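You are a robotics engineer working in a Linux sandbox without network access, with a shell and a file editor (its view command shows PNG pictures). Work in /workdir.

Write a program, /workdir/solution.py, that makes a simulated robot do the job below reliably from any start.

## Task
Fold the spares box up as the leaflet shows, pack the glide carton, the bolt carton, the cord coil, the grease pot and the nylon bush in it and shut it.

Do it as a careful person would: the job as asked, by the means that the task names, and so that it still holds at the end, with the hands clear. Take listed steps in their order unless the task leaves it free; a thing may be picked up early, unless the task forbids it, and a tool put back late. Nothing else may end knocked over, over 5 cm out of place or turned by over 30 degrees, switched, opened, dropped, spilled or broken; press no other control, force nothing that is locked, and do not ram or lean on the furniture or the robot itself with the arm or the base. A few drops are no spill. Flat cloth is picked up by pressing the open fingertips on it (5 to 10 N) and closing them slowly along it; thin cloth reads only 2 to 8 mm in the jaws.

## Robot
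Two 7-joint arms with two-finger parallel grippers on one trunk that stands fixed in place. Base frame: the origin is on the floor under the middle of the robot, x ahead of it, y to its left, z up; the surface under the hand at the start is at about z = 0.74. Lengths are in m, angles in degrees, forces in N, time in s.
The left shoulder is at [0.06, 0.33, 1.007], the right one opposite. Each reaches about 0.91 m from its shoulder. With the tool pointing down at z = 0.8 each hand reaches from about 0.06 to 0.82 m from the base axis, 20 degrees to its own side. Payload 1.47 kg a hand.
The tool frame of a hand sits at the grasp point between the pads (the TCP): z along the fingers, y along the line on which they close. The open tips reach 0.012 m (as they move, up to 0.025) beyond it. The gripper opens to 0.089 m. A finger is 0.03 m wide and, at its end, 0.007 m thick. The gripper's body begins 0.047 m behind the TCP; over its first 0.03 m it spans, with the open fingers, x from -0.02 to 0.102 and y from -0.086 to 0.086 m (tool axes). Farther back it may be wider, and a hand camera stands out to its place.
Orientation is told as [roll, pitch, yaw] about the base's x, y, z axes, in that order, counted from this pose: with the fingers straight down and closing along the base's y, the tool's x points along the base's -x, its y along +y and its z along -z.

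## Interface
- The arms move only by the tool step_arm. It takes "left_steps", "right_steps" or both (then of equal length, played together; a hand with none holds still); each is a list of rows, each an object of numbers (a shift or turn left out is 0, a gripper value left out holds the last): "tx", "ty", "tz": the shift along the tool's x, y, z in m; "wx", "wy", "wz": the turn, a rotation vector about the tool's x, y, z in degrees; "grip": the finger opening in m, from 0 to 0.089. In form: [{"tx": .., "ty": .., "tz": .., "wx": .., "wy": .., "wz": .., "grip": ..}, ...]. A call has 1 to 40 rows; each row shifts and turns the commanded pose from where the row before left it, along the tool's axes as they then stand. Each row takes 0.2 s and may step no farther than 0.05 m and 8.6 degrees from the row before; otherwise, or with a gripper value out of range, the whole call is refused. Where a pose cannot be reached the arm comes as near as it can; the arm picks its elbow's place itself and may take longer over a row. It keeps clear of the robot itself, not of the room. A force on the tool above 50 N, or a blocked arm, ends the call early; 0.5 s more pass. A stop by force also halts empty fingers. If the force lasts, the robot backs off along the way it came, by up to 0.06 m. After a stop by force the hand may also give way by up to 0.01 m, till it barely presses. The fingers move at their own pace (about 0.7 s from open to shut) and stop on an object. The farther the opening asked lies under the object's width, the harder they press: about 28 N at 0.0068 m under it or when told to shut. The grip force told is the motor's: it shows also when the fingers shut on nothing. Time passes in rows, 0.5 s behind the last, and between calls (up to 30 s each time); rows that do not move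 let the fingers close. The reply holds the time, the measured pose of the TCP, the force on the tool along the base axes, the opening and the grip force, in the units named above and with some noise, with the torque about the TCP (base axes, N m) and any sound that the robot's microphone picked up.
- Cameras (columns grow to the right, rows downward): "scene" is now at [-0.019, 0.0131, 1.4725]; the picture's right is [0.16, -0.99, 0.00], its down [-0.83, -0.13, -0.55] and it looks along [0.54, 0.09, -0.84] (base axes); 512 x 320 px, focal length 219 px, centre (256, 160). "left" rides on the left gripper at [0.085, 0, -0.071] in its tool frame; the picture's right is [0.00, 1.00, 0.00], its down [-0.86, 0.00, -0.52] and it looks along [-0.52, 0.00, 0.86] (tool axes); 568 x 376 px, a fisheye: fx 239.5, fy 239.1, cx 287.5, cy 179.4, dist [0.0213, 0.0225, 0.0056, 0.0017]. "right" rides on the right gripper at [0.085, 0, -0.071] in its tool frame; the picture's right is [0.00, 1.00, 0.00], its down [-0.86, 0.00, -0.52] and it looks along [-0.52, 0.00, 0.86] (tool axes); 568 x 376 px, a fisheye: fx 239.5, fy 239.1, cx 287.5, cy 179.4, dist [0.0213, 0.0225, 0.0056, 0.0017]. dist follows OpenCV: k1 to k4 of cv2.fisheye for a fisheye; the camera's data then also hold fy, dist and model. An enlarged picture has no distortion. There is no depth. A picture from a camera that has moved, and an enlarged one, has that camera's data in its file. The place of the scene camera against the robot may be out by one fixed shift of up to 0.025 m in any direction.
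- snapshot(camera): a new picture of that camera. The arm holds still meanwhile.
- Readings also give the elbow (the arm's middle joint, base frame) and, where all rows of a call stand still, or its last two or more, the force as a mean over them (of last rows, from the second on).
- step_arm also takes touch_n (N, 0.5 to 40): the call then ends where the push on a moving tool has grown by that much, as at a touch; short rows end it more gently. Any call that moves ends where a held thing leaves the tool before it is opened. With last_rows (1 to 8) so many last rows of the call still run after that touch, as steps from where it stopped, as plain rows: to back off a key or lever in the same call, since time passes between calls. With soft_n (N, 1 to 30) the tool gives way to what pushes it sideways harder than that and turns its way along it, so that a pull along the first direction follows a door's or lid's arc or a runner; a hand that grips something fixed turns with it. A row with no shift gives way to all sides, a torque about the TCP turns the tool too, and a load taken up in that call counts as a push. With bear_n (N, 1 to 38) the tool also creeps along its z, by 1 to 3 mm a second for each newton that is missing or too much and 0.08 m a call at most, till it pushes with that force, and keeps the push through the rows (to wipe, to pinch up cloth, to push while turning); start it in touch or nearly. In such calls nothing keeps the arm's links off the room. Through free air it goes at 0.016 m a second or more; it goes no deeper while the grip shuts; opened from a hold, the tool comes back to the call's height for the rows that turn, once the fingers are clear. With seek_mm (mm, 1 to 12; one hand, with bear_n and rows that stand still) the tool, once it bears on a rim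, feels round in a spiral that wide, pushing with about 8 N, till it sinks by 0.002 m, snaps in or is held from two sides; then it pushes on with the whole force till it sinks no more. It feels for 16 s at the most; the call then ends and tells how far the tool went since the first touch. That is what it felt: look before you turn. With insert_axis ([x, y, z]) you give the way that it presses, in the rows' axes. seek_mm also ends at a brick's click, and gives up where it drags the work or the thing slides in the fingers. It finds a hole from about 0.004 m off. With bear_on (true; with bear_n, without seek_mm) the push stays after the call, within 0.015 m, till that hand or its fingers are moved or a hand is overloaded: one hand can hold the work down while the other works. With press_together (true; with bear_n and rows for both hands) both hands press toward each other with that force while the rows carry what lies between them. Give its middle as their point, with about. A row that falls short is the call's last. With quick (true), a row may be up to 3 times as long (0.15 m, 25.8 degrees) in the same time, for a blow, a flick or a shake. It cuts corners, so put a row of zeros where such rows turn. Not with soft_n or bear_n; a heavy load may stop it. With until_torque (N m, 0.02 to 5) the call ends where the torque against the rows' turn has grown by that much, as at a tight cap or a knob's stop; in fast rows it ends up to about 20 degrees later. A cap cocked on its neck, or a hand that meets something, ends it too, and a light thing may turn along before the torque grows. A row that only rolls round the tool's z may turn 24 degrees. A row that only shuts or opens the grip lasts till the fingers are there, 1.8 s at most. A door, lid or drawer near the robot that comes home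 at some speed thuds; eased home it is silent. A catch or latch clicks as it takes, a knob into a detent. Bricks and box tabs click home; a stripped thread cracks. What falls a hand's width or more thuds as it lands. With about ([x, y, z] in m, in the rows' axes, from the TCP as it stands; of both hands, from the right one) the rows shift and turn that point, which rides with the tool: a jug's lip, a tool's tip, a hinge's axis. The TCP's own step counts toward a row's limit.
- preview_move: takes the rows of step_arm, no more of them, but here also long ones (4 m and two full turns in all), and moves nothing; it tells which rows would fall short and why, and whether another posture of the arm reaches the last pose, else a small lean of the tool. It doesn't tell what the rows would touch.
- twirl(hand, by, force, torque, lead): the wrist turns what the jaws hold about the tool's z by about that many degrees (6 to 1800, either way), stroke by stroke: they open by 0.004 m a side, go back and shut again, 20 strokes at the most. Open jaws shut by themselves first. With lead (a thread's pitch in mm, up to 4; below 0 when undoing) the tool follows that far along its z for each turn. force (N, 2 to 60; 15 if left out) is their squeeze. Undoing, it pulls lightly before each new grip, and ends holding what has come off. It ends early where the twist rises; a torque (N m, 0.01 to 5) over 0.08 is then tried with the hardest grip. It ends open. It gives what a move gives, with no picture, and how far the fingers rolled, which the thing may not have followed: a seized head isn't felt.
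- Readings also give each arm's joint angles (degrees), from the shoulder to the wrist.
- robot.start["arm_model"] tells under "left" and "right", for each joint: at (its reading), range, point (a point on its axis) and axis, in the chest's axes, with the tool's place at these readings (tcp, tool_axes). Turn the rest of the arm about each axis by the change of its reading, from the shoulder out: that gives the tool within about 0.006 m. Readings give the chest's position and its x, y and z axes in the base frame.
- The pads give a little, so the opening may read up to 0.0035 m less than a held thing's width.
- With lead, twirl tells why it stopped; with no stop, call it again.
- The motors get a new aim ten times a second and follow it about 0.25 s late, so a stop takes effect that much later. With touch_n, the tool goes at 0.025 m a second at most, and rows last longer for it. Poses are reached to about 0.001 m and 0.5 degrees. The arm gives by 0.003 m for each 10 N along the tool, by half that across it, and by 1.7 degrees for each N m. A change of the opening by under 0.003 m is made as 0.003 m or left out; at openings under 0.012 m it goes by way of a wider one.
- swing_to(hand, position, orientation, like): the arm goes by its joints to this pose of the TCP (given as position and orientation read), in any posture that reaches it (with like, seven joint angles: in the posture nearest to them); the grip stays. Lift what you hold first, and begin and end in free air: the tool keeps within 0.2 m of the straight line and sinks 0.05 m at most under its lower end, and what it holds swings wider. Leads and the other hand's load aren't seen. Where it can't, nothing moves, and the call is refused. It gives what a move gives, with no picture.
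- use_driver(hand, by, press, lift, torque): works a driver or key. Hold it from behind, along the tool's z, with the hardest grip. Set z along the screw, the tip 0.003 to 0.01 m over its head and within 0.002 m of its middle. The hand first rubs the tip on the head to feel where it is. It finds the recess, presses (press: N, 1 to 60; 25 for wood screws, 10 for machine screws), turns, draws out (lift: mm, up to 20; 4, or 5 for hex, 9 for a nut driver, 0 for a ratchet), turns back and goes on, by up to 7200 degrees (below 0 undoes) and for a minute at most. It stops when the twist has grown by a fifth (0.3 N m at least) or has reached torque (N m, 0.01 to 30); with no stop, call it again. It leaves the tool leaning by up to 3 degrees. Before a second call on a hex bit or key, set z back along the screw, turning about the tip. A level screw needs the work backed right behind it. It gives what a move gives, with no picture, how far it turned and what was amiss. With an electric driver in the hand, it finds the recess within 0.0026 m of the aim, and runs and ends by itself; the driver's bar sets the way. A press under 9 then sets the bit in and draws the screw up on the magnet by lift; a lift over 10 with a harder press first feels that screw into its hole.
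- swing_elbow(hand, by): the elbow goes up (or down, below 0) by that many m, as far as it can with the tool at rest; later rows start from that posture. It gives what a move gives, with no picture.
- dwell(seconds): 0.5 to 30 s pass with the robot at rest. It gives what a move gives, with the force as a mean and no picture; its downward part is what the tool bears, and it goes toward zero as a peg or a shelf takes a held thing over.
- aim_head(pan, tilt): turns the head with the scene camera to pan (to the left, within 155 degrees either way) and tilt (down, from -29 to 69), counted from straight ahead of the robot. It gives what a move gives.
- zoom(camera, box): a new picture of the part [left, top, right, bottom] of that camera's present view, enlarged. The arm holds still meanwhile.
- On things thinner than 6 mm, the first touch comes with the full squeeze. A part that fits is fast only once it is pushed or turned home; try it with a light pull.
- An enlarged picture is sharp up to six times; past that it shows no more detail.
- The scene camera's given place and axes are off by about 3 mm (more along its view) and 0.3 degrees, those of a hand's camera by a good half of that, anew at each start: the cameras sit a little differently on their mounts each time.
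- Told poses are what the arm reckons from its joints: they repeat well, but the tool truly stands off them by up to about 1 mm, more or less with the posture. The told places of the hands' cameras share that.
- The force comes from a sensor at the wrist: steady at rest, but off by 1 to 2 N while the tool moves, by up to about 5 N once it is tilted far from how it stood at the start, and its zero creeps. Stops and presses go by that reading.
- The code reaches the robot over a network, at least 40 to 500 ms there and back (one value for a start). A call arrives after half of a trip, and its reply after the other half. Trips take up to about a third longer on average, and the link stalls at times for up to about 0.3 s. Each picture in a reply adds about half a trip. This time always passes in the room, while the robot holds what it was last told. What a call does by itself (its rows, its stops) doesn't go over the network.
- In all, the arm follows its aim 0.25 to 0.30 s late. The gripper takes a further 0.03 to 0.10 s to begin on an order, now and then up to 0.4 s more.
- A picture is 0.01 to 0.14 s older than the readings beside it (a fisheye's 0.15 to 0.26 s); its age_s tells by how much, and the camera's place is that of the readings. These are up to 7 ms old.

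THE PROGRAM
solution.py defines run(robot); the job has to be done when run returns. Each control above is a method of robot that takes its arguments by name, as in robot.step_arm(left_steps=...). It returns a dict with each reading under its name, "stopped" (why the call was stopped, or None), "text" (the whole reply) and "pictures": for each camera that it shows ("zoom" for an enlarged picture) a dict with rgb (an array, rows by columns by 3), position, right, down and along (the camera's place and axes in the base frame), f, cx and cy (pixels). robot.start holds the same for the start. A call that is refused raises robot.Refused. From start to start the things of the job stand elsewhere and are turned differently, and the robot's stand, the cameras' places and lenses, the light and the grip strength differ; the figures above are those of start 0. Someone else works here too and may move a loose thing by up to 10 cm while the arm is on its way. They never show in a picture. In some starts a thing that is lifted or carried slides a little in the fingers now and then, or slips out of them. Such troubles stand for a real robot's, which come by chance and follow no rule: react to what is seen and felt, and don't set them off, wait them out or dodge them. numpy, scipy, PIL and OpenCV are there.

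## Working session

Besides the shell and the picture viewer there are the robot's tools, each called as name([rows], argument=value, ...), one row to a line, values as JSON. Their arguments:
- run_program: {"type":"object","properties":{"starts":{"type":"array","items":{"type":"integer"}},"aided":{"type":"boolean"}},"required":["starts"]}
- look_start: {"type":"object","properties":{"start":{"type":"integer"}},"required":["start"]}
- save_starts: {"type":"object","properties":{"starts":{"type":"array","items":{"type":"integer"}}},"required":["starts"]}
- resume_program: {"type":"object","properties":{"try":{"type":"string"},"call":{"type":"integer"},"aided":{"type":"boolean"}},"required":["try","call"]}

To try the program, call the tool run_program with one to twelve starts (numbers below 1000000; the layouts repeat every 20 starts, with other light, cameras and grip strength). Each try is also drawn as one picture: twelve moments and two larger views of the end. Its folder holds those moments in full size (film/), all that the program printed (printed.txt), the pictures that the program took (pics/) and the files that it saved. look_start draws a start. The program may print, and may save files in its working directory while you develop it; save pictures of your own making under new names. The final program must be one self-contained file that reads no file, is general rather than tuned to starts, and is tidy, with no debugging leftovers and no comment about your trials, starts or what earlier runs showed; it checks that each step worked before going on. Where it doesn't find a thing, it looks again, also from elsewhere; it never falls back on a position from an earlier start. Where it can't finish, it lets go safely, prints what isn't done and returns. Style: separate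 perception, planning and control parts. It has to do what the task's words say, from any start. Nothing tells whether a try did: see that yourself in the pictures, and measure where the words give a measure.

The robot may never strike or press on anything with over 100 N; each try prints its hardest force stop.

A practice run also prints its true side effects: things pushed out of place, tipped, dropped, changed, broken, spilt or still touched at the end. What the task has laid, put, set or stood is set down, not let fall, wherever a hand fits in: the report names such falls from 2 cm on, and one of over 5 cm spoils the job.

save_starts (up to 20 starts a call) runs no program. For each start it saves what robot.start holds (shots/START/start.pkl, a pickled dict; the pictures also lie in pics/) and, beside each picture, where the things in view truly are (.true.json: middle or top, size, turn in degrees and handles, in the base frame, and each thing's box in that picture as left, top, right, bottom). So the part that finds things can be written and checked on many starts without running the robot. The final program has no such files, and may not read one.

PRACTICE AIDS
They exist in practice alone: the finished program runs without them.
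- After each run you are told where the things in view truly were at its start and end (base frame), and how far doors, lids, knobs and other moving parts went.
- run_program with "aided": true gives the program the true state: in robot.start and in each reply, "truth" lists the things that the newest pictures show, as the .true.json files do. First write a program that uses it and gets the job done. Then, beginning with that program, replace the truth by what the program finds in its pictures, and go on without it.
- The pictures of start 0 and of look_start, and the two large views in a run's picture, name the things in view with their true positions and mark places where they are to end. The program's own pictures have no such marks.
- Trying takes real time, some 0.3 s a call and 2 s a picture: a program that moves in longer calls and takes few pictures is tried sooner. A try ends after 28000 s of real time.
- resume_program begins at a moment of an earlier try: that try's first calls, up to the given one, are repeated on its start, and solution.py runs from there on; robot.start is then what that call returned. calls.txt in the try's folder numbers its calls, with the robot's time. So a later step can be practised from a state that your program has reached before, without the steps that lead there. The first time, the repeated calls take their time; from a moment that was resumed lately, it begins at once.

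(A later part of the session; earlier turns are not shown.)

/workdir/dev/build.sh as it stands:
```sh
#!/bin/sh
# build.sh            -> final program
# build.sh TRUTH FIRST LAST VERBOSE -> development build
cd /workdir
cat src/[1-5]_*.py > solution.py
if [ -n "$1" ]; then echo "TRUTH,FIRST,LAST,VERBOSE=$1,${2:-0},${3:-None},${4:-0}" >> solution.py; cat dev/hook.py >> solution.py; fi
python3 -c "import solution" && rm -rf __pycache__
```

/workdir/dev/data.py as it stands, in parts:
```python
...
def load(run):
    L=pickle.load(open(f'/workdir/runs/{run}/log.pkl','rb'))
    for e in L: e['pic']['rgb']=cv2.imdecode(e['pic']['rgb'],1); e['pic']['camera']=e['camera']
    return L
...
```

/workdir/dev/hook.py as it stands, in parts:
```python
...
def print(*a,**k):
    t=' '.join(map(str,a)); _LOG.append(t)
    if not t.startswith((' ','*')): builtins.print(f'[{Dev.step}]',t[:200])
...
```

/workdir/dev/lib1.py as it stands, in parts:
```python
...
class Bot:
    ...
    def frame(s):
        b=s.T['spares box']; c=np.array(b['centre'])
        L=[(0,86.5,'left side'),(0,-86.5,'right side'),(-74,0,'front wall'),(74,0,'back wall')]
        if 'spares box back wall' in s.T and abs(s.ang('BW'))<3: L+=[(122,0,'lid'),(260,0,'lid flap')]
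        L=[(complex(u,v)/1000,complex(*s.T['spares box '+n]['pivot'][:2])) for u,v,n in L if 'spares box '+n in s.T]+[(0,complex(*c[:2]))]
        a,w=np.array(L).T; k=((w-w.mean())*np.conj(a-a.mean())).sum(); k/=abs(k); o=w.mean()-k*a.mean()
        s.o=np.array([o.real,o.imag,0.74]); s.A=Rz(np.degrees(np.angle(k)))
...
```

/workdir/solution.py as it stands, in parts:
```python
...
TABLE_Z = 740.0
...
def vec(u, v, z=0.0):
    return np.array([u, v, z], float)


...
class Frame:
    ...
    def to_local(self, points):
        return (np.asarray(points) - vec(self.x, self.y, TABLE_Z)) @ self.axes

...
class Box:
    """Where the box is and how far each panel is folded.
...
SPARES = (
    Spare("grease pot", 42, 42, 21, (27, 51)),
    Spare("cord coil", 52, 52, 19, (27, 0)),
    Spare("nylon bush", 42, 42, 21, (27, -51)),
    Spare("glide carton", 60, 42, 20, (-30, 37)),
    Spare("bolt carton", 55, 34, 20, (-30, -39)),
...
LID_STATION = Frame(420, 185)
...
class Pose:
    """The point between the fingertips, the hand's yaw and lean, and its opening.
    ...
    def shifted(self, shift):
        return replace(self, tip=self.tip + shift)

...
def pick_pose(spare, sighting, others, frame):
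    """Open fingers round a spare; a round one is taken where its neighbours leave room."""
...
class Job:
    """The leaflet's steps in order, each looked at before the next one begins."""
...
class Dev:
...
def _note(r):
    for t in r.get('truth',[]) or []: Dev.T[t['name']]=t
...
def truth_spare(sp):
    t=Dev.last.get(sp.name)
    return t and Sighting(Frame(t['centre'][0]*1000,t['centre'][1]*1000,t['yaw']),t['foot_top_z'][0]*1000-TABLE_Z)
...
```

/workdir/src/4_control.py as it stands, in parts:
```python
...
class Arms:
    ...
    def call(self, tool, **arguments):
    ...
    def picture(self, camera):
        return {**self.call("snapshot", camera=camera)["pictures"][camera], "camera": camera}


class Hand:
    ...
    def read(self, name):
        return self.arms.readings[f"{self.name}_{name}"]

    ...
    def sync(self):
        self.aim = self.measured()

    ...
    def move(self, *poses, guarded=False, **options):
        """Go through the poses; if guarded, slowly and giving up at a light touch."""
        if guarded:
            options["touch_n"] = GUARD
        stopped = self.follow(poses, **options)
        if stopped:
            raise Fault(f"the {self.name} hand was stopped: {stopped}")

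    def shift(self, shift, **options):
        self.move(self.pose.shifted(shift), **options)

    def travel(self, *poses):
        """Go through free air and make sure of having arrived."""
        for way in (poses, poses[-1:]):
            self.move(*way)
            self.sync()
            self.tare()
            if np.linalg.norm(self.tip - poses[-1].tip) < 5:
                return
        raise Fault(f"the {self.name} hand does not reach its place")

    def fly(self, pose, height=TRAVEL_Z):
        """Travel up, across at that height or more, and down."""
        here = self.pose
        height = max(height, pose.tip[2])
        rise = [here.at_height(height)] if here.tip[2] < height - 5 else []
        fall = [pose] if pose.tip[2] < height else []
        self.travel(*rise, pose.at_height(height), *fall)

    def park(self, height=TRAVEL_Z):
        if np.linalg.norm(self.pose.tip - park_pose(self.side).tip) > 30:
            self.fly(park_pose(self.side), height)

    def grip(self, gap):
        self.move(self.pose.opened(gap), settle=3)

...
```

```bash
cd /workdir && cat src/5_job.py dev/hook.py dev/data.py dev/pv.py
```

```text
# ======================================================================================
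# The job
# ======================================================================================

TRIES = 3


class Job:
    """The leaflet's steps in order, each looked at before the next one begins."""

    def __init__(self, robot):
        self.arms = Arms(robot)
        self.left, self.right = self.arms[LEFT], self.arms[RIGHT]
        self.eye = Eye()
        self.box = None
        self.front_locked = False

    def steps(self):
        """What is to be done, as (words, function, arguments)."""
        steps = [("find the blank", self.find_blank, ())]
        steps += [(f"fold up the {side_panel(side)}", self.fold, (side_fold(side), SIDES_STATION))
                  for side in (LEFT, RIGHT)]
        steps += [(f"fold in the {SIDE_NAMES[side]} ears", self.fold_ears, (side,))
                  for side in (RIGHT, LEFT)]
        steps += [("roll and lock the front wall", self.roll_front, ()),
                  ("fold up the back wall", self.fold_back_wall, ()),
                  ("lay the lid on the table", self.set_reared, (True,))]
        steps += [(f"fold the {fold.panel}", self.fold, (fold, LID_STATION))
                  for fold in (flap_fold(), wing_fold(LEFT), wing_fold(RIGHT))]
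        steps += [("set the tray down again", self.set_reared, (False,)),
                  ("pack the spares", self.pack, ()),
                  ("shut the lid", self.shut, ())]
        return steps

    def do(self):
        steps = self.steps()
        for index, (_, step, arguments) in enumerate(steps):
            try:
                step(*arguments)
            except Fault as fault:
                print(f"Stopped: {fault}.")
                print("Not done: " + "; ".join(words for words, _, _ in steps[index:]) + ".")
                break
        else:
            print("The box is folded, packed and shut.")
        self.let_go()

    # ---- looking ---------------------------------------------------------------------

    def adopt(self, box):
        self.box = box
        self.arms.frame = box.frame

    def find_blank(self):
        self.right.park()
        self.left.park()
        self.adopt(self.eye.search(self.arms.picture("scene"), Box(self.arms.frame)))
        pictures = []
        for yaw in (90, 180, 270):
            self.left.fly(Pose(vec(40, 0, 250), yaw, gap=80))
            pictures.append(self.arms.picture("left"))
        self.survey()

    def survey(self, loose=()):
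        """Look at the whole box from above; `loose` panels may be at any angle."""
        self.right.park()
        self.left.fly(survey_pose(self.box))
        self.adopt(self.eye.box(self.arms.picture("left"), self.box, loose))

    def confirm(self, hand):
        """A last look from where the hand is, in case the box has been moved."""
        box = self.eye.box(self.arms.picture(hand.name), self.box)
        if box is None or not box.frame.near(self.box.frame, 8, 3):
            raise Fault("the box is not where it was")
        self.adopt(box)

    def ensure(self, done, attempt, station, loose=()):
        """Bring the box to the station and try until the step is seen to be done."""
        for _ in range(TRIES):
            if done():
                return
            try:
                self.bring(station)
                attempt()
            except Fault as fault:
                print(f"Trying again: {fault}.")
                self.let_go()
            self.survey(loose)
        if not done():
            raise Fault(f"still not done after {TRIES} tries")

    def let_go(self):
        """Open what is gripped and take both hands up and away, as far as they will go."""
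        for hand in (self.right, self.left):
            try:
                hand.sync()
                if hand.read("gripper_force") > 5 and hand.width > 0.5:
                    hand.grip(min(hand.width + 16, 89))
                hand.park()
            except Fault as fault:
                print(f"While letting go: {fault}.")

    # ---- moving the box --------------------------------------------------------------

    def bring(self, station):
        """A standing wall is a handle; a flat blank is only dragged into reach."""
        flat = self.box.angles["left side"] < 60
        tolerance = (120, 180) if flat else (15, 5)
        for _ in range(TRIES):
            if station is None or self.box.reared or self.box.frame.near(station, *tolerance):
                return
            if flat:
                self.left.hold(Pose(vec(30, 0), 270, gap=50), 14)
                self.left.slide(replace(station, heading=self.box.frame.heading))
                self.left.lift_off()
            else:
                self.left.pinch(wall_grip(LEFT, 0, 180, z=24))
                self.left.slide(station)
                self.left.unpinch()
            self.adopt(replace(self.box, frame=self.arms.frame))
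            self.survey()
        if not self.box.frame.near(station, *tolerance):
            raise Fault("the box does not follow the hand")

    # ---- folding ---------------------------------------------------------------------

    def hold_and_hover(self, holder, hold, newton, hover):
        """One hand holds the card down, the other hovers. The left one goes first."""
        worker = self.arms[-holder.side]
        if worker is self.left:
            worker.fly(hover)
        holder.hold(hold, newton)
        if worker is self.right:
            worker.fly(hover)
        self.confirm(worker)

    def fold(self, fold, station):
        self.ensure(lambda: self.box.angles[fold.panel] >= fold.least,
                    lambda: self.raise_panel(fold), station, [fold.panel])

    def raise_panel(self, fold):
        worker, holder = self.arms[fold.side], self.arms[-fold.side]
        beyond = fold.length + 8
        self.hold_and_hover(holder, fold.holder, 26, fold.pad(beyond, 100))
        if self.box.angles[fold.panel] < 8:
            self.lift_edge(worker, fold)
        worker.move(fold.pad(beyond, 3, 44), step=10)
        worker.move(*fold.bend(), step=4, settle=2)
        self.arms.wait(fold.hold)
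        worker.move(*fold.unbend())
        holder.lift_off()

    def lift_edge(self, hand, fold):
        """No finger fits under a flat panel: friction on its cut edge lifts it."""
        hand.move(fold.pad(fold.length + 7, 7), settle=3)
        hand.tare()
        hand.move(fold.pad(fold.length + 7, 2), settle=3)
        if not hand.push(-Z, 2, stiffness=3, stride=1, tries=9):
            raise Fault("the fingertip does not find the table")
        hand.shift(-12 * fold.out - 0.3 * Z, step=2, settle=2)
        hand.push(-fold.out, 11, stiffness=1.8, stride=5, tries=5)
        hand.move(*fold.edge_arc(hand.pose), settle=2)
        slipped = hand.force @ fold.out < 3
        hand.shift(26 * fold.out, step=5, settle=1)
        hand.sync()
        if slipped:
            raise Fault(f"the edge of the {fold.panel} slipped off the finger")

    def fold_ears(self, side):
        ears = [EarFold(side, end) for end in (FRONT, BACK)]

        def unfolded():
            return [ear for ear in ears if self.box.angles[ear.panel] < ear.least]

        self.ensure(lambda: not unfolded(), lambda: self.sweep_ears(unfolded()),
                    SIDES_STATION, [ear.panel for ear in ears])

    def sweep_ears(self, ears):
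        worker, holder = self.arms[ears[0].side], self.arms[-ears[0].side]
        self.hold_and_hover(holder, floor_holder(holder.side), 20,
                            ears[0].approach()[0].at_height(100))
        for ear in ears:
            worker.travel(worker.pose.shifted(V * ear.side * 20),
                          ear.approach()[0].at_height(100))
            worker.move(*ear.approach(), step=15)
            worker.move(*ear.sweep(), step=6)
            worker.move(*ear.pinch(), step=3, settle=3)
            self.arms.wait(ear.hold)
            worker.move(*ear.leave(), step=10)
        holder.lift_off()

    def roll_front(self):
        self.ensure(lambda: self.front_locked, self.roll_and_lock, None,
                    ["front wall", "wall top", "inner wall"])

    def roll_and_lock(self):
        roll, left, right = FrontRoll(), self.left, self.right
        self.bring(SIDES_STATION)
        left.park()
        right.pinch(wall_grip(RIGHT, 42, -180))
        right.slide(FRONT_STATION)
        self.adopt(replace(self.box, frame=FRONT_STATION))
        left.fly(roll.under_end(12, clear=14).at_height(100))
        self.confirm(left)
        grip = right.pose
        right.move(grip.pitched(5.5, 74), twist=1, settle=2)
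        left.move(roll.under_end(12, clear=14), step=20)
        left.move(roll.under_end(12), step=3, settle=2)
        right.move(grip.shifted(-2.5 * Z), twist=1, settle=2)
        left.move(*roll.raise_wall(), step=6, settle=2)
        left.move(*roll.fold_over(), step=4, settle=2)
        left.move(*roll.straddle(), settle=2)
        left.move(*roll.fold_down(), step=4, settle=2)
        self.lock_tabs(roll)
        right.shift(2.5 * Z)
        right.slide(LID_STATION)
        right.unpinch()
        self.adopt(replace(self.box, frame=LID_STATION))

    def lock_tabs(self, roll):
        """Squeeze the double wall shut, then press its top until the tabs click home."""
        left, clicks = self.left, self.arms.clicks
        left.move(*roll.push_tabs(), step=3, settle=2)
        left.move(roll.squeeze(14, 9, gap=0), settle=3)
        left.move(roll.squeeze(12, 15, gap=0), step=1, settle=3)
        left.move(roll.squeeze(12, 9, gap=0), step=1, settle=3)
        thickness = left.width
        left.move(roll.squeeze(14, 12, gap=36), settle=3)
        left.move(left.pose.at_height(85))
        left.travel(roll.on_wall_top().at_height(85))
        left.move(roll.on_wall_top(), settle=2)
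        left.push(-Z, 26, stiffness=3, stride=4, tries=8)
        left.shift(40 * Z, step=10)
        self.front_locked = thickness < 12 and self.arms.clicks > clicks

    def fold_back_wall(self):
        self.ensure(lambda: self.box.angles["back wall"] >= 28, self.raise_back_wall,
                    LID_STATION, ["back wall"])

    def raise_back_wall(self):
        """The right hand tips the box so that the left one gets under the lid."""
        left, right = self.left, self.right
        beside = wing_hook(16).shifted(30 * V)
        left.fly(beside.shifted(60 * Z))
        right.pinch(wall_grip(RIGHT, 0, 0))
        self.confirm(right)
        grip = right.pose
        left.move(beside)
        right.move(grip.pitched(-9, -74), twist=1, settle=2)
        left.move(wing_hook(16), step=6, settle=2)
        right.move(grip.shifted(-1.5 * Z), twist=1, settle=2)
        left.move(*[wing_hook(a) for a in [*range(16, 97, 4), 98]], step=10, settle=2)
        self.arms.wait(10)
        left.move(*[wing_hook(a) for a in range(90, 29, -6)], step=10, settle=2)
        left.shift(50 * V)
        right.unpinch()

    def set_reared(self, reared):
        self.ensure(lambda: self.box.reared == reared, self.tip_over, None, ["back wall"])

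    def tip_over(self):
        """Rock the box about the back wall's hinge, onto its lid or back onto its floor."""
        start = self.box.angles["back wall"] + 16
        pose = on_reared_tray if self.box.reared else inside_lid
        self.left.fly(pose(start).shifted(40 * Z), height=200)
        self.confirm(self.left)
        self.left.move(*[pose(a) for a in [*np.arange(start, 2, -3), 1]], step=7, settle=2)
        self.left.shift(100 * Z)
        self.box = replace(self.box, reared=not self.box.reared)

    # ---- packing ---------------------------------------------------------------------

    def pack(self):
        self.left.park()
        for spare in SPARES:
            self.pack_spare(spare)
        self.survey()

    def pack_spare(self, spare):
        right = self.right
        right.fly(Pose(self.arms.frame.to_local(vec(520, -100, TABLE_Z + 200)), -180, gap=80))
        picture = self.arms.picture("right")
        seen = {other: self.eye.spare(other, [picture]) for other in SPARES}
        others = {other: s for other, s in seen.items() if other != spare and s}
        pick = pick_pose(spare, seen[spare], others, self.arms.frame)
        right.fly(pick.shifted(60 * Z), height=90)
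        seen[spare] = self.eye.spare(spare, [picture, self.arms.picture("right")])
        pick = pick_pose(spare, seen[spare], others, self.arms.frame)
        right.move(pick.shifted(25 * Z))
        right.move(pick, step=5, guarded=True)
        right.grip(spare.length - 4)
        slot = slot_pose(spare)
        right.move(right.pose.at_height(48), step=15)
        right.move(replace(slot, tip=vec(slot.tip[0], -150, 48)), step=25)
        right.travel(replace(slot, tip=vec(slot.tip[0], -135, 68)))
        self.confirm(right)
        right.move(slot.at_height(68), step=25)
        right.move(slot.shifted(3 * Z), step=5, guarded=True)
        right.push(-Z, 2.5, stiffness=3, stride=1.5, tries=8)
        right.grip(spare.length + 6)
        right.move(right.pose.at_height(90), step=15)

    # ---- shutting --------------------------------------------------------------------

    def shut(self):
        self.ensure(lambda: self.box.angles["lid"] > 82 and self.box.angles["back wall"] > 82,
                    self.tuck_lid, LID_STATION, ["back wall", "lid"])

    def tuck_lid(self):
        """The right hand holds the box against the lid's spring, then guides the flap in."""
        left, right = self.left, self.right
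        start = self.box.angles["back wall"] - 4
        behind = behind_lid(start).shifted(19 * U)
        left.fly(behind.at_height(220), height=220)
        right.hold(corner_holder(), 20)
        self.confirm(right)
        left.move(behind, *[behind_lid(a) for a in np.arange(start, 91, 3)], step=15)
        left.move(*[on_lid(a) for a in range(90, 44, -5)], step=10)
        left.move(*[on_lid(a) for a in range(43, 24, -2)], step=5, settle=2)
        right.shift(vec(-3, -3, 10), step=3, settle=1)
        right.sync()
        right.travel(right.pose.shifted(vec(-50, 0, 4)), before_flap(-120, 64))
        right.move(before_flap(-90, 66), step=10)
        right.move(*[before_flap(u, z) for u, z in ((-82, 60), (-74, 55), (-66, 53.5), (-60, 54))],
                   step=3, settle=2)
        left.move(*[on_lid(a) for a in (20, 15, 11)], step=2, settle=2)
        right.shift(vec(-25, 0, 2), step=5)
        left.move(on_lid(6), on_lid(2), step=2, settle=2)
        left.shift(30 * Z, step=3)
        right.shift(vec(-10, -60, 60))


def run(robot):
    Job(robot).do()


# ---------------- development only ----------------
import pickle, traceback, time as _time
np.set_printoptions(precision=1, suppress=True, linewidth=200)
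SHORT={'left side':'LS','right side':'RS','left front ear':'LFE','right front ear':'RFE','left back ear':'LBE','right back ear':'RBE','front wall':'FW','wall top':'WT','inner wall':'IW','back wall':'BW','lid':'LID','left lid wing':'LW','right lid wing':'RW','lid flap':'FL'}
import builtins
_LOG=[]
def print(*a,**k):
    t=' '.join(map(str,a)); _LOG.append(t)
    if not t.startswith((' ','*')): builtins.print(f'[{Dev.step}]',t[:200])
class Dev:
    T={}; log=[]; step=''; job=None; last={}; calls=0
def _note(r):
    for t in r.get('truth',[]) or []: Dev.T[t['name']]=t
def truth_box():
    T=Dev.T; b=T['spares box']; ang={k:(T['spares box '+k]['now'] if 'spares box '+k in T else 0.0) for k in PANELS}
    reared=b['tilt']>12
    g=lambda n:complex(*T['spares box '+n]['pivot'][:2])*1000
    if reared: L=[(74,'back wall'),(122,'lid'),(260,'lid flap')]
    else:
        L=[(86.5j,'left side'),(-86.5j,'right side'),(-74,'front wall'),(74,'back wall')]
        if abs(ang['lid'])<3: L+=[(74+48*cos(ang['back wall']),'lid'),(74+186*cos(ang['back wall']),'lid flap')]
    L=[(complex(a),g(n)) for a,n in L if 'spares box '+n in Dev.last]
    if not reared: L+=[(0,complex(*b['centre'][:2])*1000)]
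    if len(L)<3: k=np.exp(1j*np.radians(b['yaw']+90)); a,w=np.array(L).T
    else: a,w=np.array(L).T; k=((w-w.mean())*np.conj(a-a.mean())).sum(); k/=abs(k)
    o=w.mean()-k*a.mean()
    return Box(Frame(o.real,o.imag,float(np.degrees(np.angle(k)))),ang,reared)
def truth_spare(sp):
    t=Dev.last.get(sp.name)
    return t and Sighting(Frame(t['centre'][0]*1000,t['centre'][1]*1000,t['yaw']),t['foot_top_z'][0]*1000-TABLE_Z)
def fmt(b):
    if b is None: return 'None'
    return f"({b.frame.x:.1f},{b.frame.y:.1f},{b.frame.heading:.1f}){'R' if b.reared else ''} "+' '.join(f"{v}{b.angles[k]:.0f}" for k,v in SHORT.items() if abs(b.angles[k])>1.5)
_call=Arms.call
def call(self,tool,**kw):
    r=_call(self,tool,**kw); _note(r); Dev.calls+=1
    if r.get('stopped') and kw.get('touch_n')!=2 and 'left the tool' not in r['text']: print('  STOP',Dev.calls,r['stopped'])
    if 'heard' in r['text']: print('  ',Dev.calls,re.findall('heard:.*',r['text']))
    if tool in('snapshot','zoom'):
        name=kw['camera'] if tool=='snapshot' else 'zoom'; p=dict(r['pictures'][name]); p['rgb']=cv2.imencode('.png',p['rgb'])[1]
        Dev.last={t['name']:t for t in r.get('truth',[]) or []}
        try: tb=truth_box()
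        except Exception: tb=None
        pk=lambda b:b and dict(x=b.frame.x,y=b.frame.y,heading=b.frame.heading,angles=b.angles,reared=b.reared)
        import sys
        Dev.log.append(dict(pic=p,camera=kw['camera'],tool=tool,step=Dev.step,by=sys._getframe(2).f_code.co_name,call=Dev.calls,truth=Dev.last,box=pk(tb),guess=pk(Dev.job.box),read={k:v for k,v in self.readings.items() if k.startswith(('left_','right_','clock'))}))
    return r
Arms.call=call
class TruthEye:
    def search(s,pic,guess): return truth_box()
    def box(s,pic,guess,loose=()): return truth_box()
    def spare(s,sp,pics): return truth_spare(sp)
def _trace(cls,name,after):
    f=getattr(cls,name)
    def g(self,*a,**k):
        r=f(self,*a,**k); after(self,r,*a); return r
    setattr(cls,name,g)
def hs(h): return f"{h.name[0].upper()}{h.tip} F{h.force} w{h.width:.1f}/{h.read('gripper_force'):.0f}N"
_trace(Job,'survey',lambda s,r,*a:print(f"  [{Dev.calls} {s.arms.readings['clock']:.0f}s] {fmt(s.box)}"+('' if TRUTH or not Dev.last else '\n     truth '+fmt(truth_box()))))
_trace(Hand,'grip',lambda s,r,*a:print('  grip',a,hs(s)))
_trace(Hand,'push',lambda s,r,*a:VERBOSE and print('  push',r,hs(s)))
_trace(Hand,'slide',lambda s,r,*a:print('  slid',hs(s)))
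_trace(Hand,'move',lambda s,r,*a:VERBOSE and VERBOSE>1 and print('    mv',Dev.calls,hs(s)))
def run(robot):
    job=Dev.job=Job(robot); _note(robot.start); t0=_time.time()
    if TRUTH: job.eye=TruthEye()
    steps=job.steps()
    def named(w,f):
        def g(*a): Dev.step=w; print('*',w); f(*a)
        return g
    steps=[(w,named(w,f),a) for w,f,a in steps]
    if FIRST:
        for h in job.arms.hands.values():
            if h.read('gripper_force')>5: h.gap=0
        job.box=Box(SIDES_STATION); job.arms.picture('scene'); job.arms.picture('left'); job.adopt(truth_box()); job.front_locked=FIRST>5
    job.steps=lambda:steps[FIRST:LAST]
    try: job.do()
    except Exception: print(traceback.format_exc()[-190:]); print(' ',traceback.format_exc())
    print('robot time',job.arms.readings['clock'],'calls',Dev.calls,'pics',len(Dev.log),'real',round(_time.time()-t0))
    open('log.txt','w').write('\n'.join(_LOG)+'\n')
    pickle.dump(Dev.log,open('log.pkl','wb'))
import pickle,cv2,numpy as np,glob
def load(run):
    L=pickle.load(open(f'/workdir/runs/{run}/log.pkl','rb'))
    for e in L: e['pic']['rgb']=cv2.imdecode(e['pic']['rgb'],1); e['pic']['camera']=e['camera']
    return L
def montage(ims,cols,path,scale=1.0):
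    h=max(i.shape[0] for i in ims); w=max(i.shape[1] for i in ims); rows=-(-len(ims)//cols)
    M=np.zeros((rows*h,cols*w,3),np.uint8)
    for k,i in enumerate(ims): M[k//cols*h:k//cols*h+i.shape[0],k%cols*w:k%cols*w+i.shape[1]]=i
    if scale!=1: M=cv2.resize(M,None,fx=scale,fy=scale,interpolation=cv2.INTER_AREA)
    cv2.imwrite(path,M[...,::-1])
import sys; sys.path.insert(0,'/workdir/dev')
from data import *
import time
exec(open('/workdir/src/1_model.py').read()+open('/workdir/src/2_perception.py').read()+open('/workdir/src/3_planning.py').read())
np.set_printoptions(precision=2,suppress=True,linewidth=200)
SHORT={'left side':'LS','right side':'RS','left front ear':'LFE','right front ear':'RFE','left back ear':'LBE','right back ear':'RBE','front wall':'FW','wall top':'WT','inner wall':'IW','back wall':'BW','lid':'LID','left lid wing':'LW','right lid wing':'RW','lid flap':'FL'}
def mk(d): return Box(Frame(d['x'],d['y'],d['heading']),{k:(v if abs(v)>2 else 0.0) for k,v in d['angles'].items()},d['reared'])
def err(b,t): return np.array([b.frame.x-t.frame.x,b.frame.y-t.frame.y,b.frame.heading-t.frame.heading])
def overlay(view,box,k=2,all=False):
    im=cv2.resize(view.picture['rgb'],None,fx=k,fy=k,interpolation=cv2.INTER_CUBIC)
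    if all:
        for p in projected_edges(view,box)[1]: cv2.circle(im,tuple(np.round((p+.5)*k-.5).astype(int).tolist()),1,(0,0,255),-1)
    _,_,px,n=silhouette(view,box); m=card_edges(view,px,n,3)
    for p,d in zip(px,m): cv2.circle(im,tuple(np.round((p+.5)*k-.5).astype(int).tolist()),1,(0,255,0) if abs(d)<1.5 else (255,0,0),-1)
    return im
```

```bash
cd /workdir && cat dev/t2.py dev/t3.py; ls runs | tail -12; ls shots/3 shots/3/pics; python3 - <<'E'
import json
t=json.load(open('/workdir/shots/3/pics/000_scene.true.json')) if False else None
import glob
for f in glob.glob('/workdir/shots/3/pics/*.true.json'):
    t=json.load(open(f))
    t=t if isinstance(t,list) else t.get('things',t)
    print(f)
    for x in t:
        if 'box' not in x['name']: print('  ',x)
E
```

```text
exec(open('/workdir/dev/pv.py').read())
import sys
LOOSE={'fold up the left side':['left side'],'fold up the right side':['right side'],'fold in the right ears':['right front ear','right back ear'],'fold in the left ears':['left front ear','left back ear'],'fold up the back wall':['back wall']}
ims=[]
for s in (0,4,7,9,12,18):
    L=load(f'044_start{s}'); t=mk(L[4]['box'])
    b,m=fit_box([e['pic'] for e in L[1:4]],t,np.zeros(6),20,2.0); print(s)
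    for e in L[5:]:
        if e['box'] is None: continue
        t=mk(e['box']); mm=m if e['camera']=='left' else np.zeros(6); v=View(e['pic'],mm); t0=time.time()
        g=replace(t,frame=Frame(t.frame.x+2,t.frame.y-2,t.frame.heading+0.7)); sc=''
        if e['by']=='survey':
            loose=LOOSE.get(e['step'],[])
            g=g.folded({k:0.0 for k in loose})
            g,_=fit_box([e['pic']],g,mm,10,0,0)
            for k in loose: g=g.folded({k:scan_angle(v,g,k)}); sc+=f" scan {SHORT[k]}{g.angles[k]:.0f}/{t.angles[k]:.0f}"
            b,_=fit_box([e['pic']],g,mm,10,0,4)
        else: b,_=fit_box([e['pic']],g,mm,5,0,1)
        print('  ',e['by'][:4],e['camera'][0],e['step'][-11:],err(b,t),f"ag{agreement(v,b):.2f}",sc,' '.join(f"{SHORT[k]}{b.angles[k]-t.angles[k]:+.0f}" for k in SHORT if abs(b.angles[k]-t.angles[k])>2.5))
        if s==9 and e['by']=='survey' or s==12 and e['by']=='confirm': ims.append(overlay(v,b,1))
montage(ims[-12:],3,'/tmp/v.png')
exec(open('/workdir/dev/pv.py').read())
ims=[]
for s in (0,4,7,9,12,18):
    L=load(f'044_start{s}')
    print(s,*[err(mk(e['box']),mk(e['guess'])) for e in L[5:] if e['by']=='confirm' and e['box']])
for s,ks in ((12,(14,15,17)),(4,(17,18,19))):
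    L=load(f'044_start{s}'); t=mk(L[4]['box'])
    b,m=fit_box([e['pic'] for e in L[1:4]],t,np.zeros(6),20,2.0)
    k0=len(L)-20
    for k in ks:
        e=L[k+k0]; t=mk(e['box'] or e['guess'])
        if k==19: t=replace(t,reared=True).folded({'back wall':38})
        v=View(e['pic'],m); ims.append(overlay(v,t,2,True)[:600,150:950]); print(e['step'],t.angles['back wall'])
montage(ims,2,'/tmp/v.png')
040_start12
041_start12
042_start18
042_start4
043_start18
043_start4
044_start0
044_start12
044_start18
044_start4
044_start7
044_start9
shots/3:
pics
start.pkl

shots/3/pics:
000_left.json
000_left.png
000_left.true.json
000_right.json
000_right.png
000_right.true.json
000_scene.json
000_scene.png
000_scene.true.json
/workdir/shots/3/pics/000_scene.true.json
   {'name': 'glide carton', 'centre': [0.482, -0.054, 0.759], 'size': [0.06, 0.042, 0.02], 'yaw': -95.0, 'tilt': 0, 'foot_top_z': [0.749, 0.769], 'box': [263, 155, 279, 167]}
   {'name': 'bolt carton', 'centre': [0.474, -0.147, 0.759], 'size': [0.055, 0.034, 0.02], 'yaw': -95.0, 'tilt': 0, 'foot_top_z': [0.749, 0.769], 'box': [287, 157, 301, 168]}
   {'name': 'cord coil', 'centre': [0.562, -0.106, 0.758], 'size': [0.052, 0.052, 0.019], 'yaw': -95.0, 'tilt': 0, 'foot_top_z': [0.749, 0.768], 'box': [277, 140, 289, 151]}
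   {'name': 'grease pot', 'centre': [0.397, -0.047, 0.759], 'size': [0.042, 0.042, 0.021], 'yaw': -95.0, 'tilt': 0, 'foot_top_z': [0.749, 0.77], 'box': [264, 172, 275, 184]}
   {'name': 'nylon bush', 'centre': [0.389, -0.136, 0.759], 'size': [0.042, 0.042, 0.021], 'yaw': -95.0, 'tilt': 0, 'foot_top_z': [0.749, 0.77], 'box': [287, 175, 298, 187]}
   {'name': 'spares board', 'centre': [0.478, -0.099, 0.744], 'size': [0.18, 0.26, 0.009], 'yaw': -95.0, 'tilt': 0, 'foot_top_z': [0.74, 0.749], 'box': [257, 138, 304, 194]}
   {'name': 'orange t-shirt', 'centre': [0.757, -0.479, 0.784], 'corners': [[0.681, -0.416, 0.801], [0.686, -0.568, 0.743], [0.902, -0.544, 0.747], [0.828, -0.37, 0.75]], 'top_z': 0.884, 'own_corners': [[0.764, -0.573, 0.743], [0.738, -0.468, 0.742], [0.883, -0.559, 0.752], [0.697, -0.547, 0.741]], 'lies_open': 0.12, 'neck': [0.788, -0.369, 0.744], 'box': [332, 93, 387, 133]}
/workdir/shots/3/pics/000_right.true.json
   {'name': 'glide carton', 'centre': [0.482, -0.054, 0.759], 'size': [0.06, 0.042, 0.02], 'yaw': -95.0, 'tilt': 0, 'foot_top_z': [0.749, 0.769], 'box': [431, 26, 493, 78]}
   {'name': 'bolt carton', 'centre': [0.474, -0.147, 0.759], 'size': [0.055, 0.034, 0.02], 'yaw': -95.0, 'tilt': 0, 'foot_top_z': [0.749, 0.769], 'box': [372, 13, 434, 56]}
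   {'name': 'cord coil', 'centre': [0.562, -0.106, 0.758], 'size': [0.052, 0.052, 0.019], 'yaw': -95.0, 'tilt': 0, 'foot_top_z': [0.749, 0.768], 'box': [399, 84, 441, 127]}
   {'name': 'grease pot', 'centre': [0.397, -0.047, 0.759], 'size': [0.042, 0.042, 0.021], 'yaw': -95.0, 'tilt': 0, 'foot_top_z': [0.749, 0.77], 'box': [448, -38, 503, 18]}
   {'name': 'nylon bush', 'centre': [0.389, -0.136, 0.759], 'size': [0.042, 0.042, 0.021], 'yaw': -95.0, 'tilt': 0, 'foot_top_z': [0.749, 0.77], 'box': [387, -56, 442, -6]}
   {'name': 'spares board', 'centre': [0.478, -0.099, 0.744], 'size': [0.18, 0.26, 0.009], 'yaw': -95.0, 'tilt': 0, 'foot_top_z': [0.74, 0.749], 'box': [329, -80, 538, 150]}
   {'name': 'orange t-shirt', 'centre': [0.757, -0.479, 0.784], 'corners': [[0.681, -0.416, 0.801], [0.686, -0.568, 0.743], [0.902, -0.544, 0.747], [0.828, -0.37, 0.75]], 'top_z': 0.884, 'own_corners': [[0.764, -0.573, 0.743], [0.738, -0.468, 0.742], [0.883, -0.559, 0.752], [0.697, -0.547, 0.741]], 'lies_open': 0.12, 'neck': [0.788, -0.369, 0.744], 'box': [98, 164, 243, 289]}
/workdir/shots/3/pics/000_left.true.json
   {'name': 'glide carton', 'centre': [0.482, -0.054, 0.759], 'size': [0.06, 0.042, 0.02], 'yaw': -95.0, 'tilt': 0, 'foot_top_z': [0.749, 0.769], 'box': [136, 126, 177, 158]}
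   {'name': 'bolt carton', 'centre': [0.474, -0.147, 0.759], 'size': [0.055, 0.034, 0.02], 'yaw': -95.0, 'tilt': 0, 'foot_top_z': [0.749, 0.769], 'box': [97, 128, 131, 154]}
   {'name': 'cord coil', 'centre': [0.562, -0.106, 0.758], 'size': [0.052, 0.052, 0.019], 'yaw': -95.0, 'tilt': 0, 'foot_top_z': [0.749, 0.768], 'box': [131, 170, 157, 197]}
   {'name': 'grease pot', 'centre': [0.397, -0.047, 0.759], 'size': [0.042, 0.042, 0.021], 'yaw': -95.0, 'tilt': 0, 'foot_top_z': [0.749, 0.77], 'box': [134, 77, 166, 110]}
   {'name': 'nylon bush', 'centre': [0.389, -0.136, 0.759], 'size': [0.042, 0.042, 0.021], 'yaw': -95.0, 'tilt': 0, 'foot_top_z': [0.749, 0.77], 'box': [93, 79, 122, 109]}
   {'name': 'spares board', 'centre': [0.478, -0.099, 0.744], 'size': [0.18, 0.26, 0.009], 'yaw': -95.0, 'tilt': 0, 'foot_top_z': [0.74, 0.749], 'box': [78, 49, 200, 203]}
   {'name': 'orange t-shirt', 'centre': [0.757, -0.479, 0.784], 'corners': [[0.681, -0.416, 0.801], [0.686, -0.568, 0.743], [0.902, -0.544, 0.747], [0.828, -0.37, 0.75]], 'top_z': 0.884, 'own_corners': [[0.764, -0.573, 0.743], [0.738, -0.468, 0.742], [0.883, -0.559, 0.752], [0.697, -0.547, 0.741]], 'lies_open': 0.12, 'neck': [0.788, -0.369, 0.744], 'box': [17, 205, 110, 293]}
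```

```bash
cd /workdir && python3 - <<'E'
import re
p='src/4_control.py'; s=open(p).read()
s=s.replace("            self.move(*way)\n            self.sync()","            self.move(*way, settle=2)\n            self.sync()")
open(p,'w').write(s)
E
cat > dev/exp_spares.py <<'E'
def run(robot):
    job=Dev.job=Job(robot); _note(robot.start); A=job.arms; R=job.right
    A.frame=LID_STATION; job.box=Box(LID_STATION)
    try:
        job.left.park(); 
        R.fly(Pose(A.frame.to_local(vec(520,-100,TABLE_Z+200)),-180,gap=80)); A.picture('right'); A.picture('scene')
        seen={s:truth_spare(s) for s in SPARES}
        for sp in SPARES:
            others={o:s for o,s in seen.items() if o!=sp and s}
            pick=pick_pose(sp,seen[sp],others,A.frame)
            R.fly(pick.shifted(60*Z),height=90); A.picture('right')
            if GRIP:
                A.call('zoom',camera='right',box=[200,120,370,290])
                R.move(pick,step=5,guarded=True); R.grip(10); R.grip(sp.length+16); R.shift(60*Z)
    except Exception: print(traceback.format_exc()[-190:]); print(' ',traceback.format_exc())
    open('log.txt','w').write('\n'.join(_LOG)+'\n')
    pickle.dump(Dev.log,open('log.pkl','wb'))
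E
sh dev/build.sh 1 0 None 0; echo "GRIP=1" >> solution.py; cat dev/exp_spares.py >> solution.py
```

```text
(no output)
```

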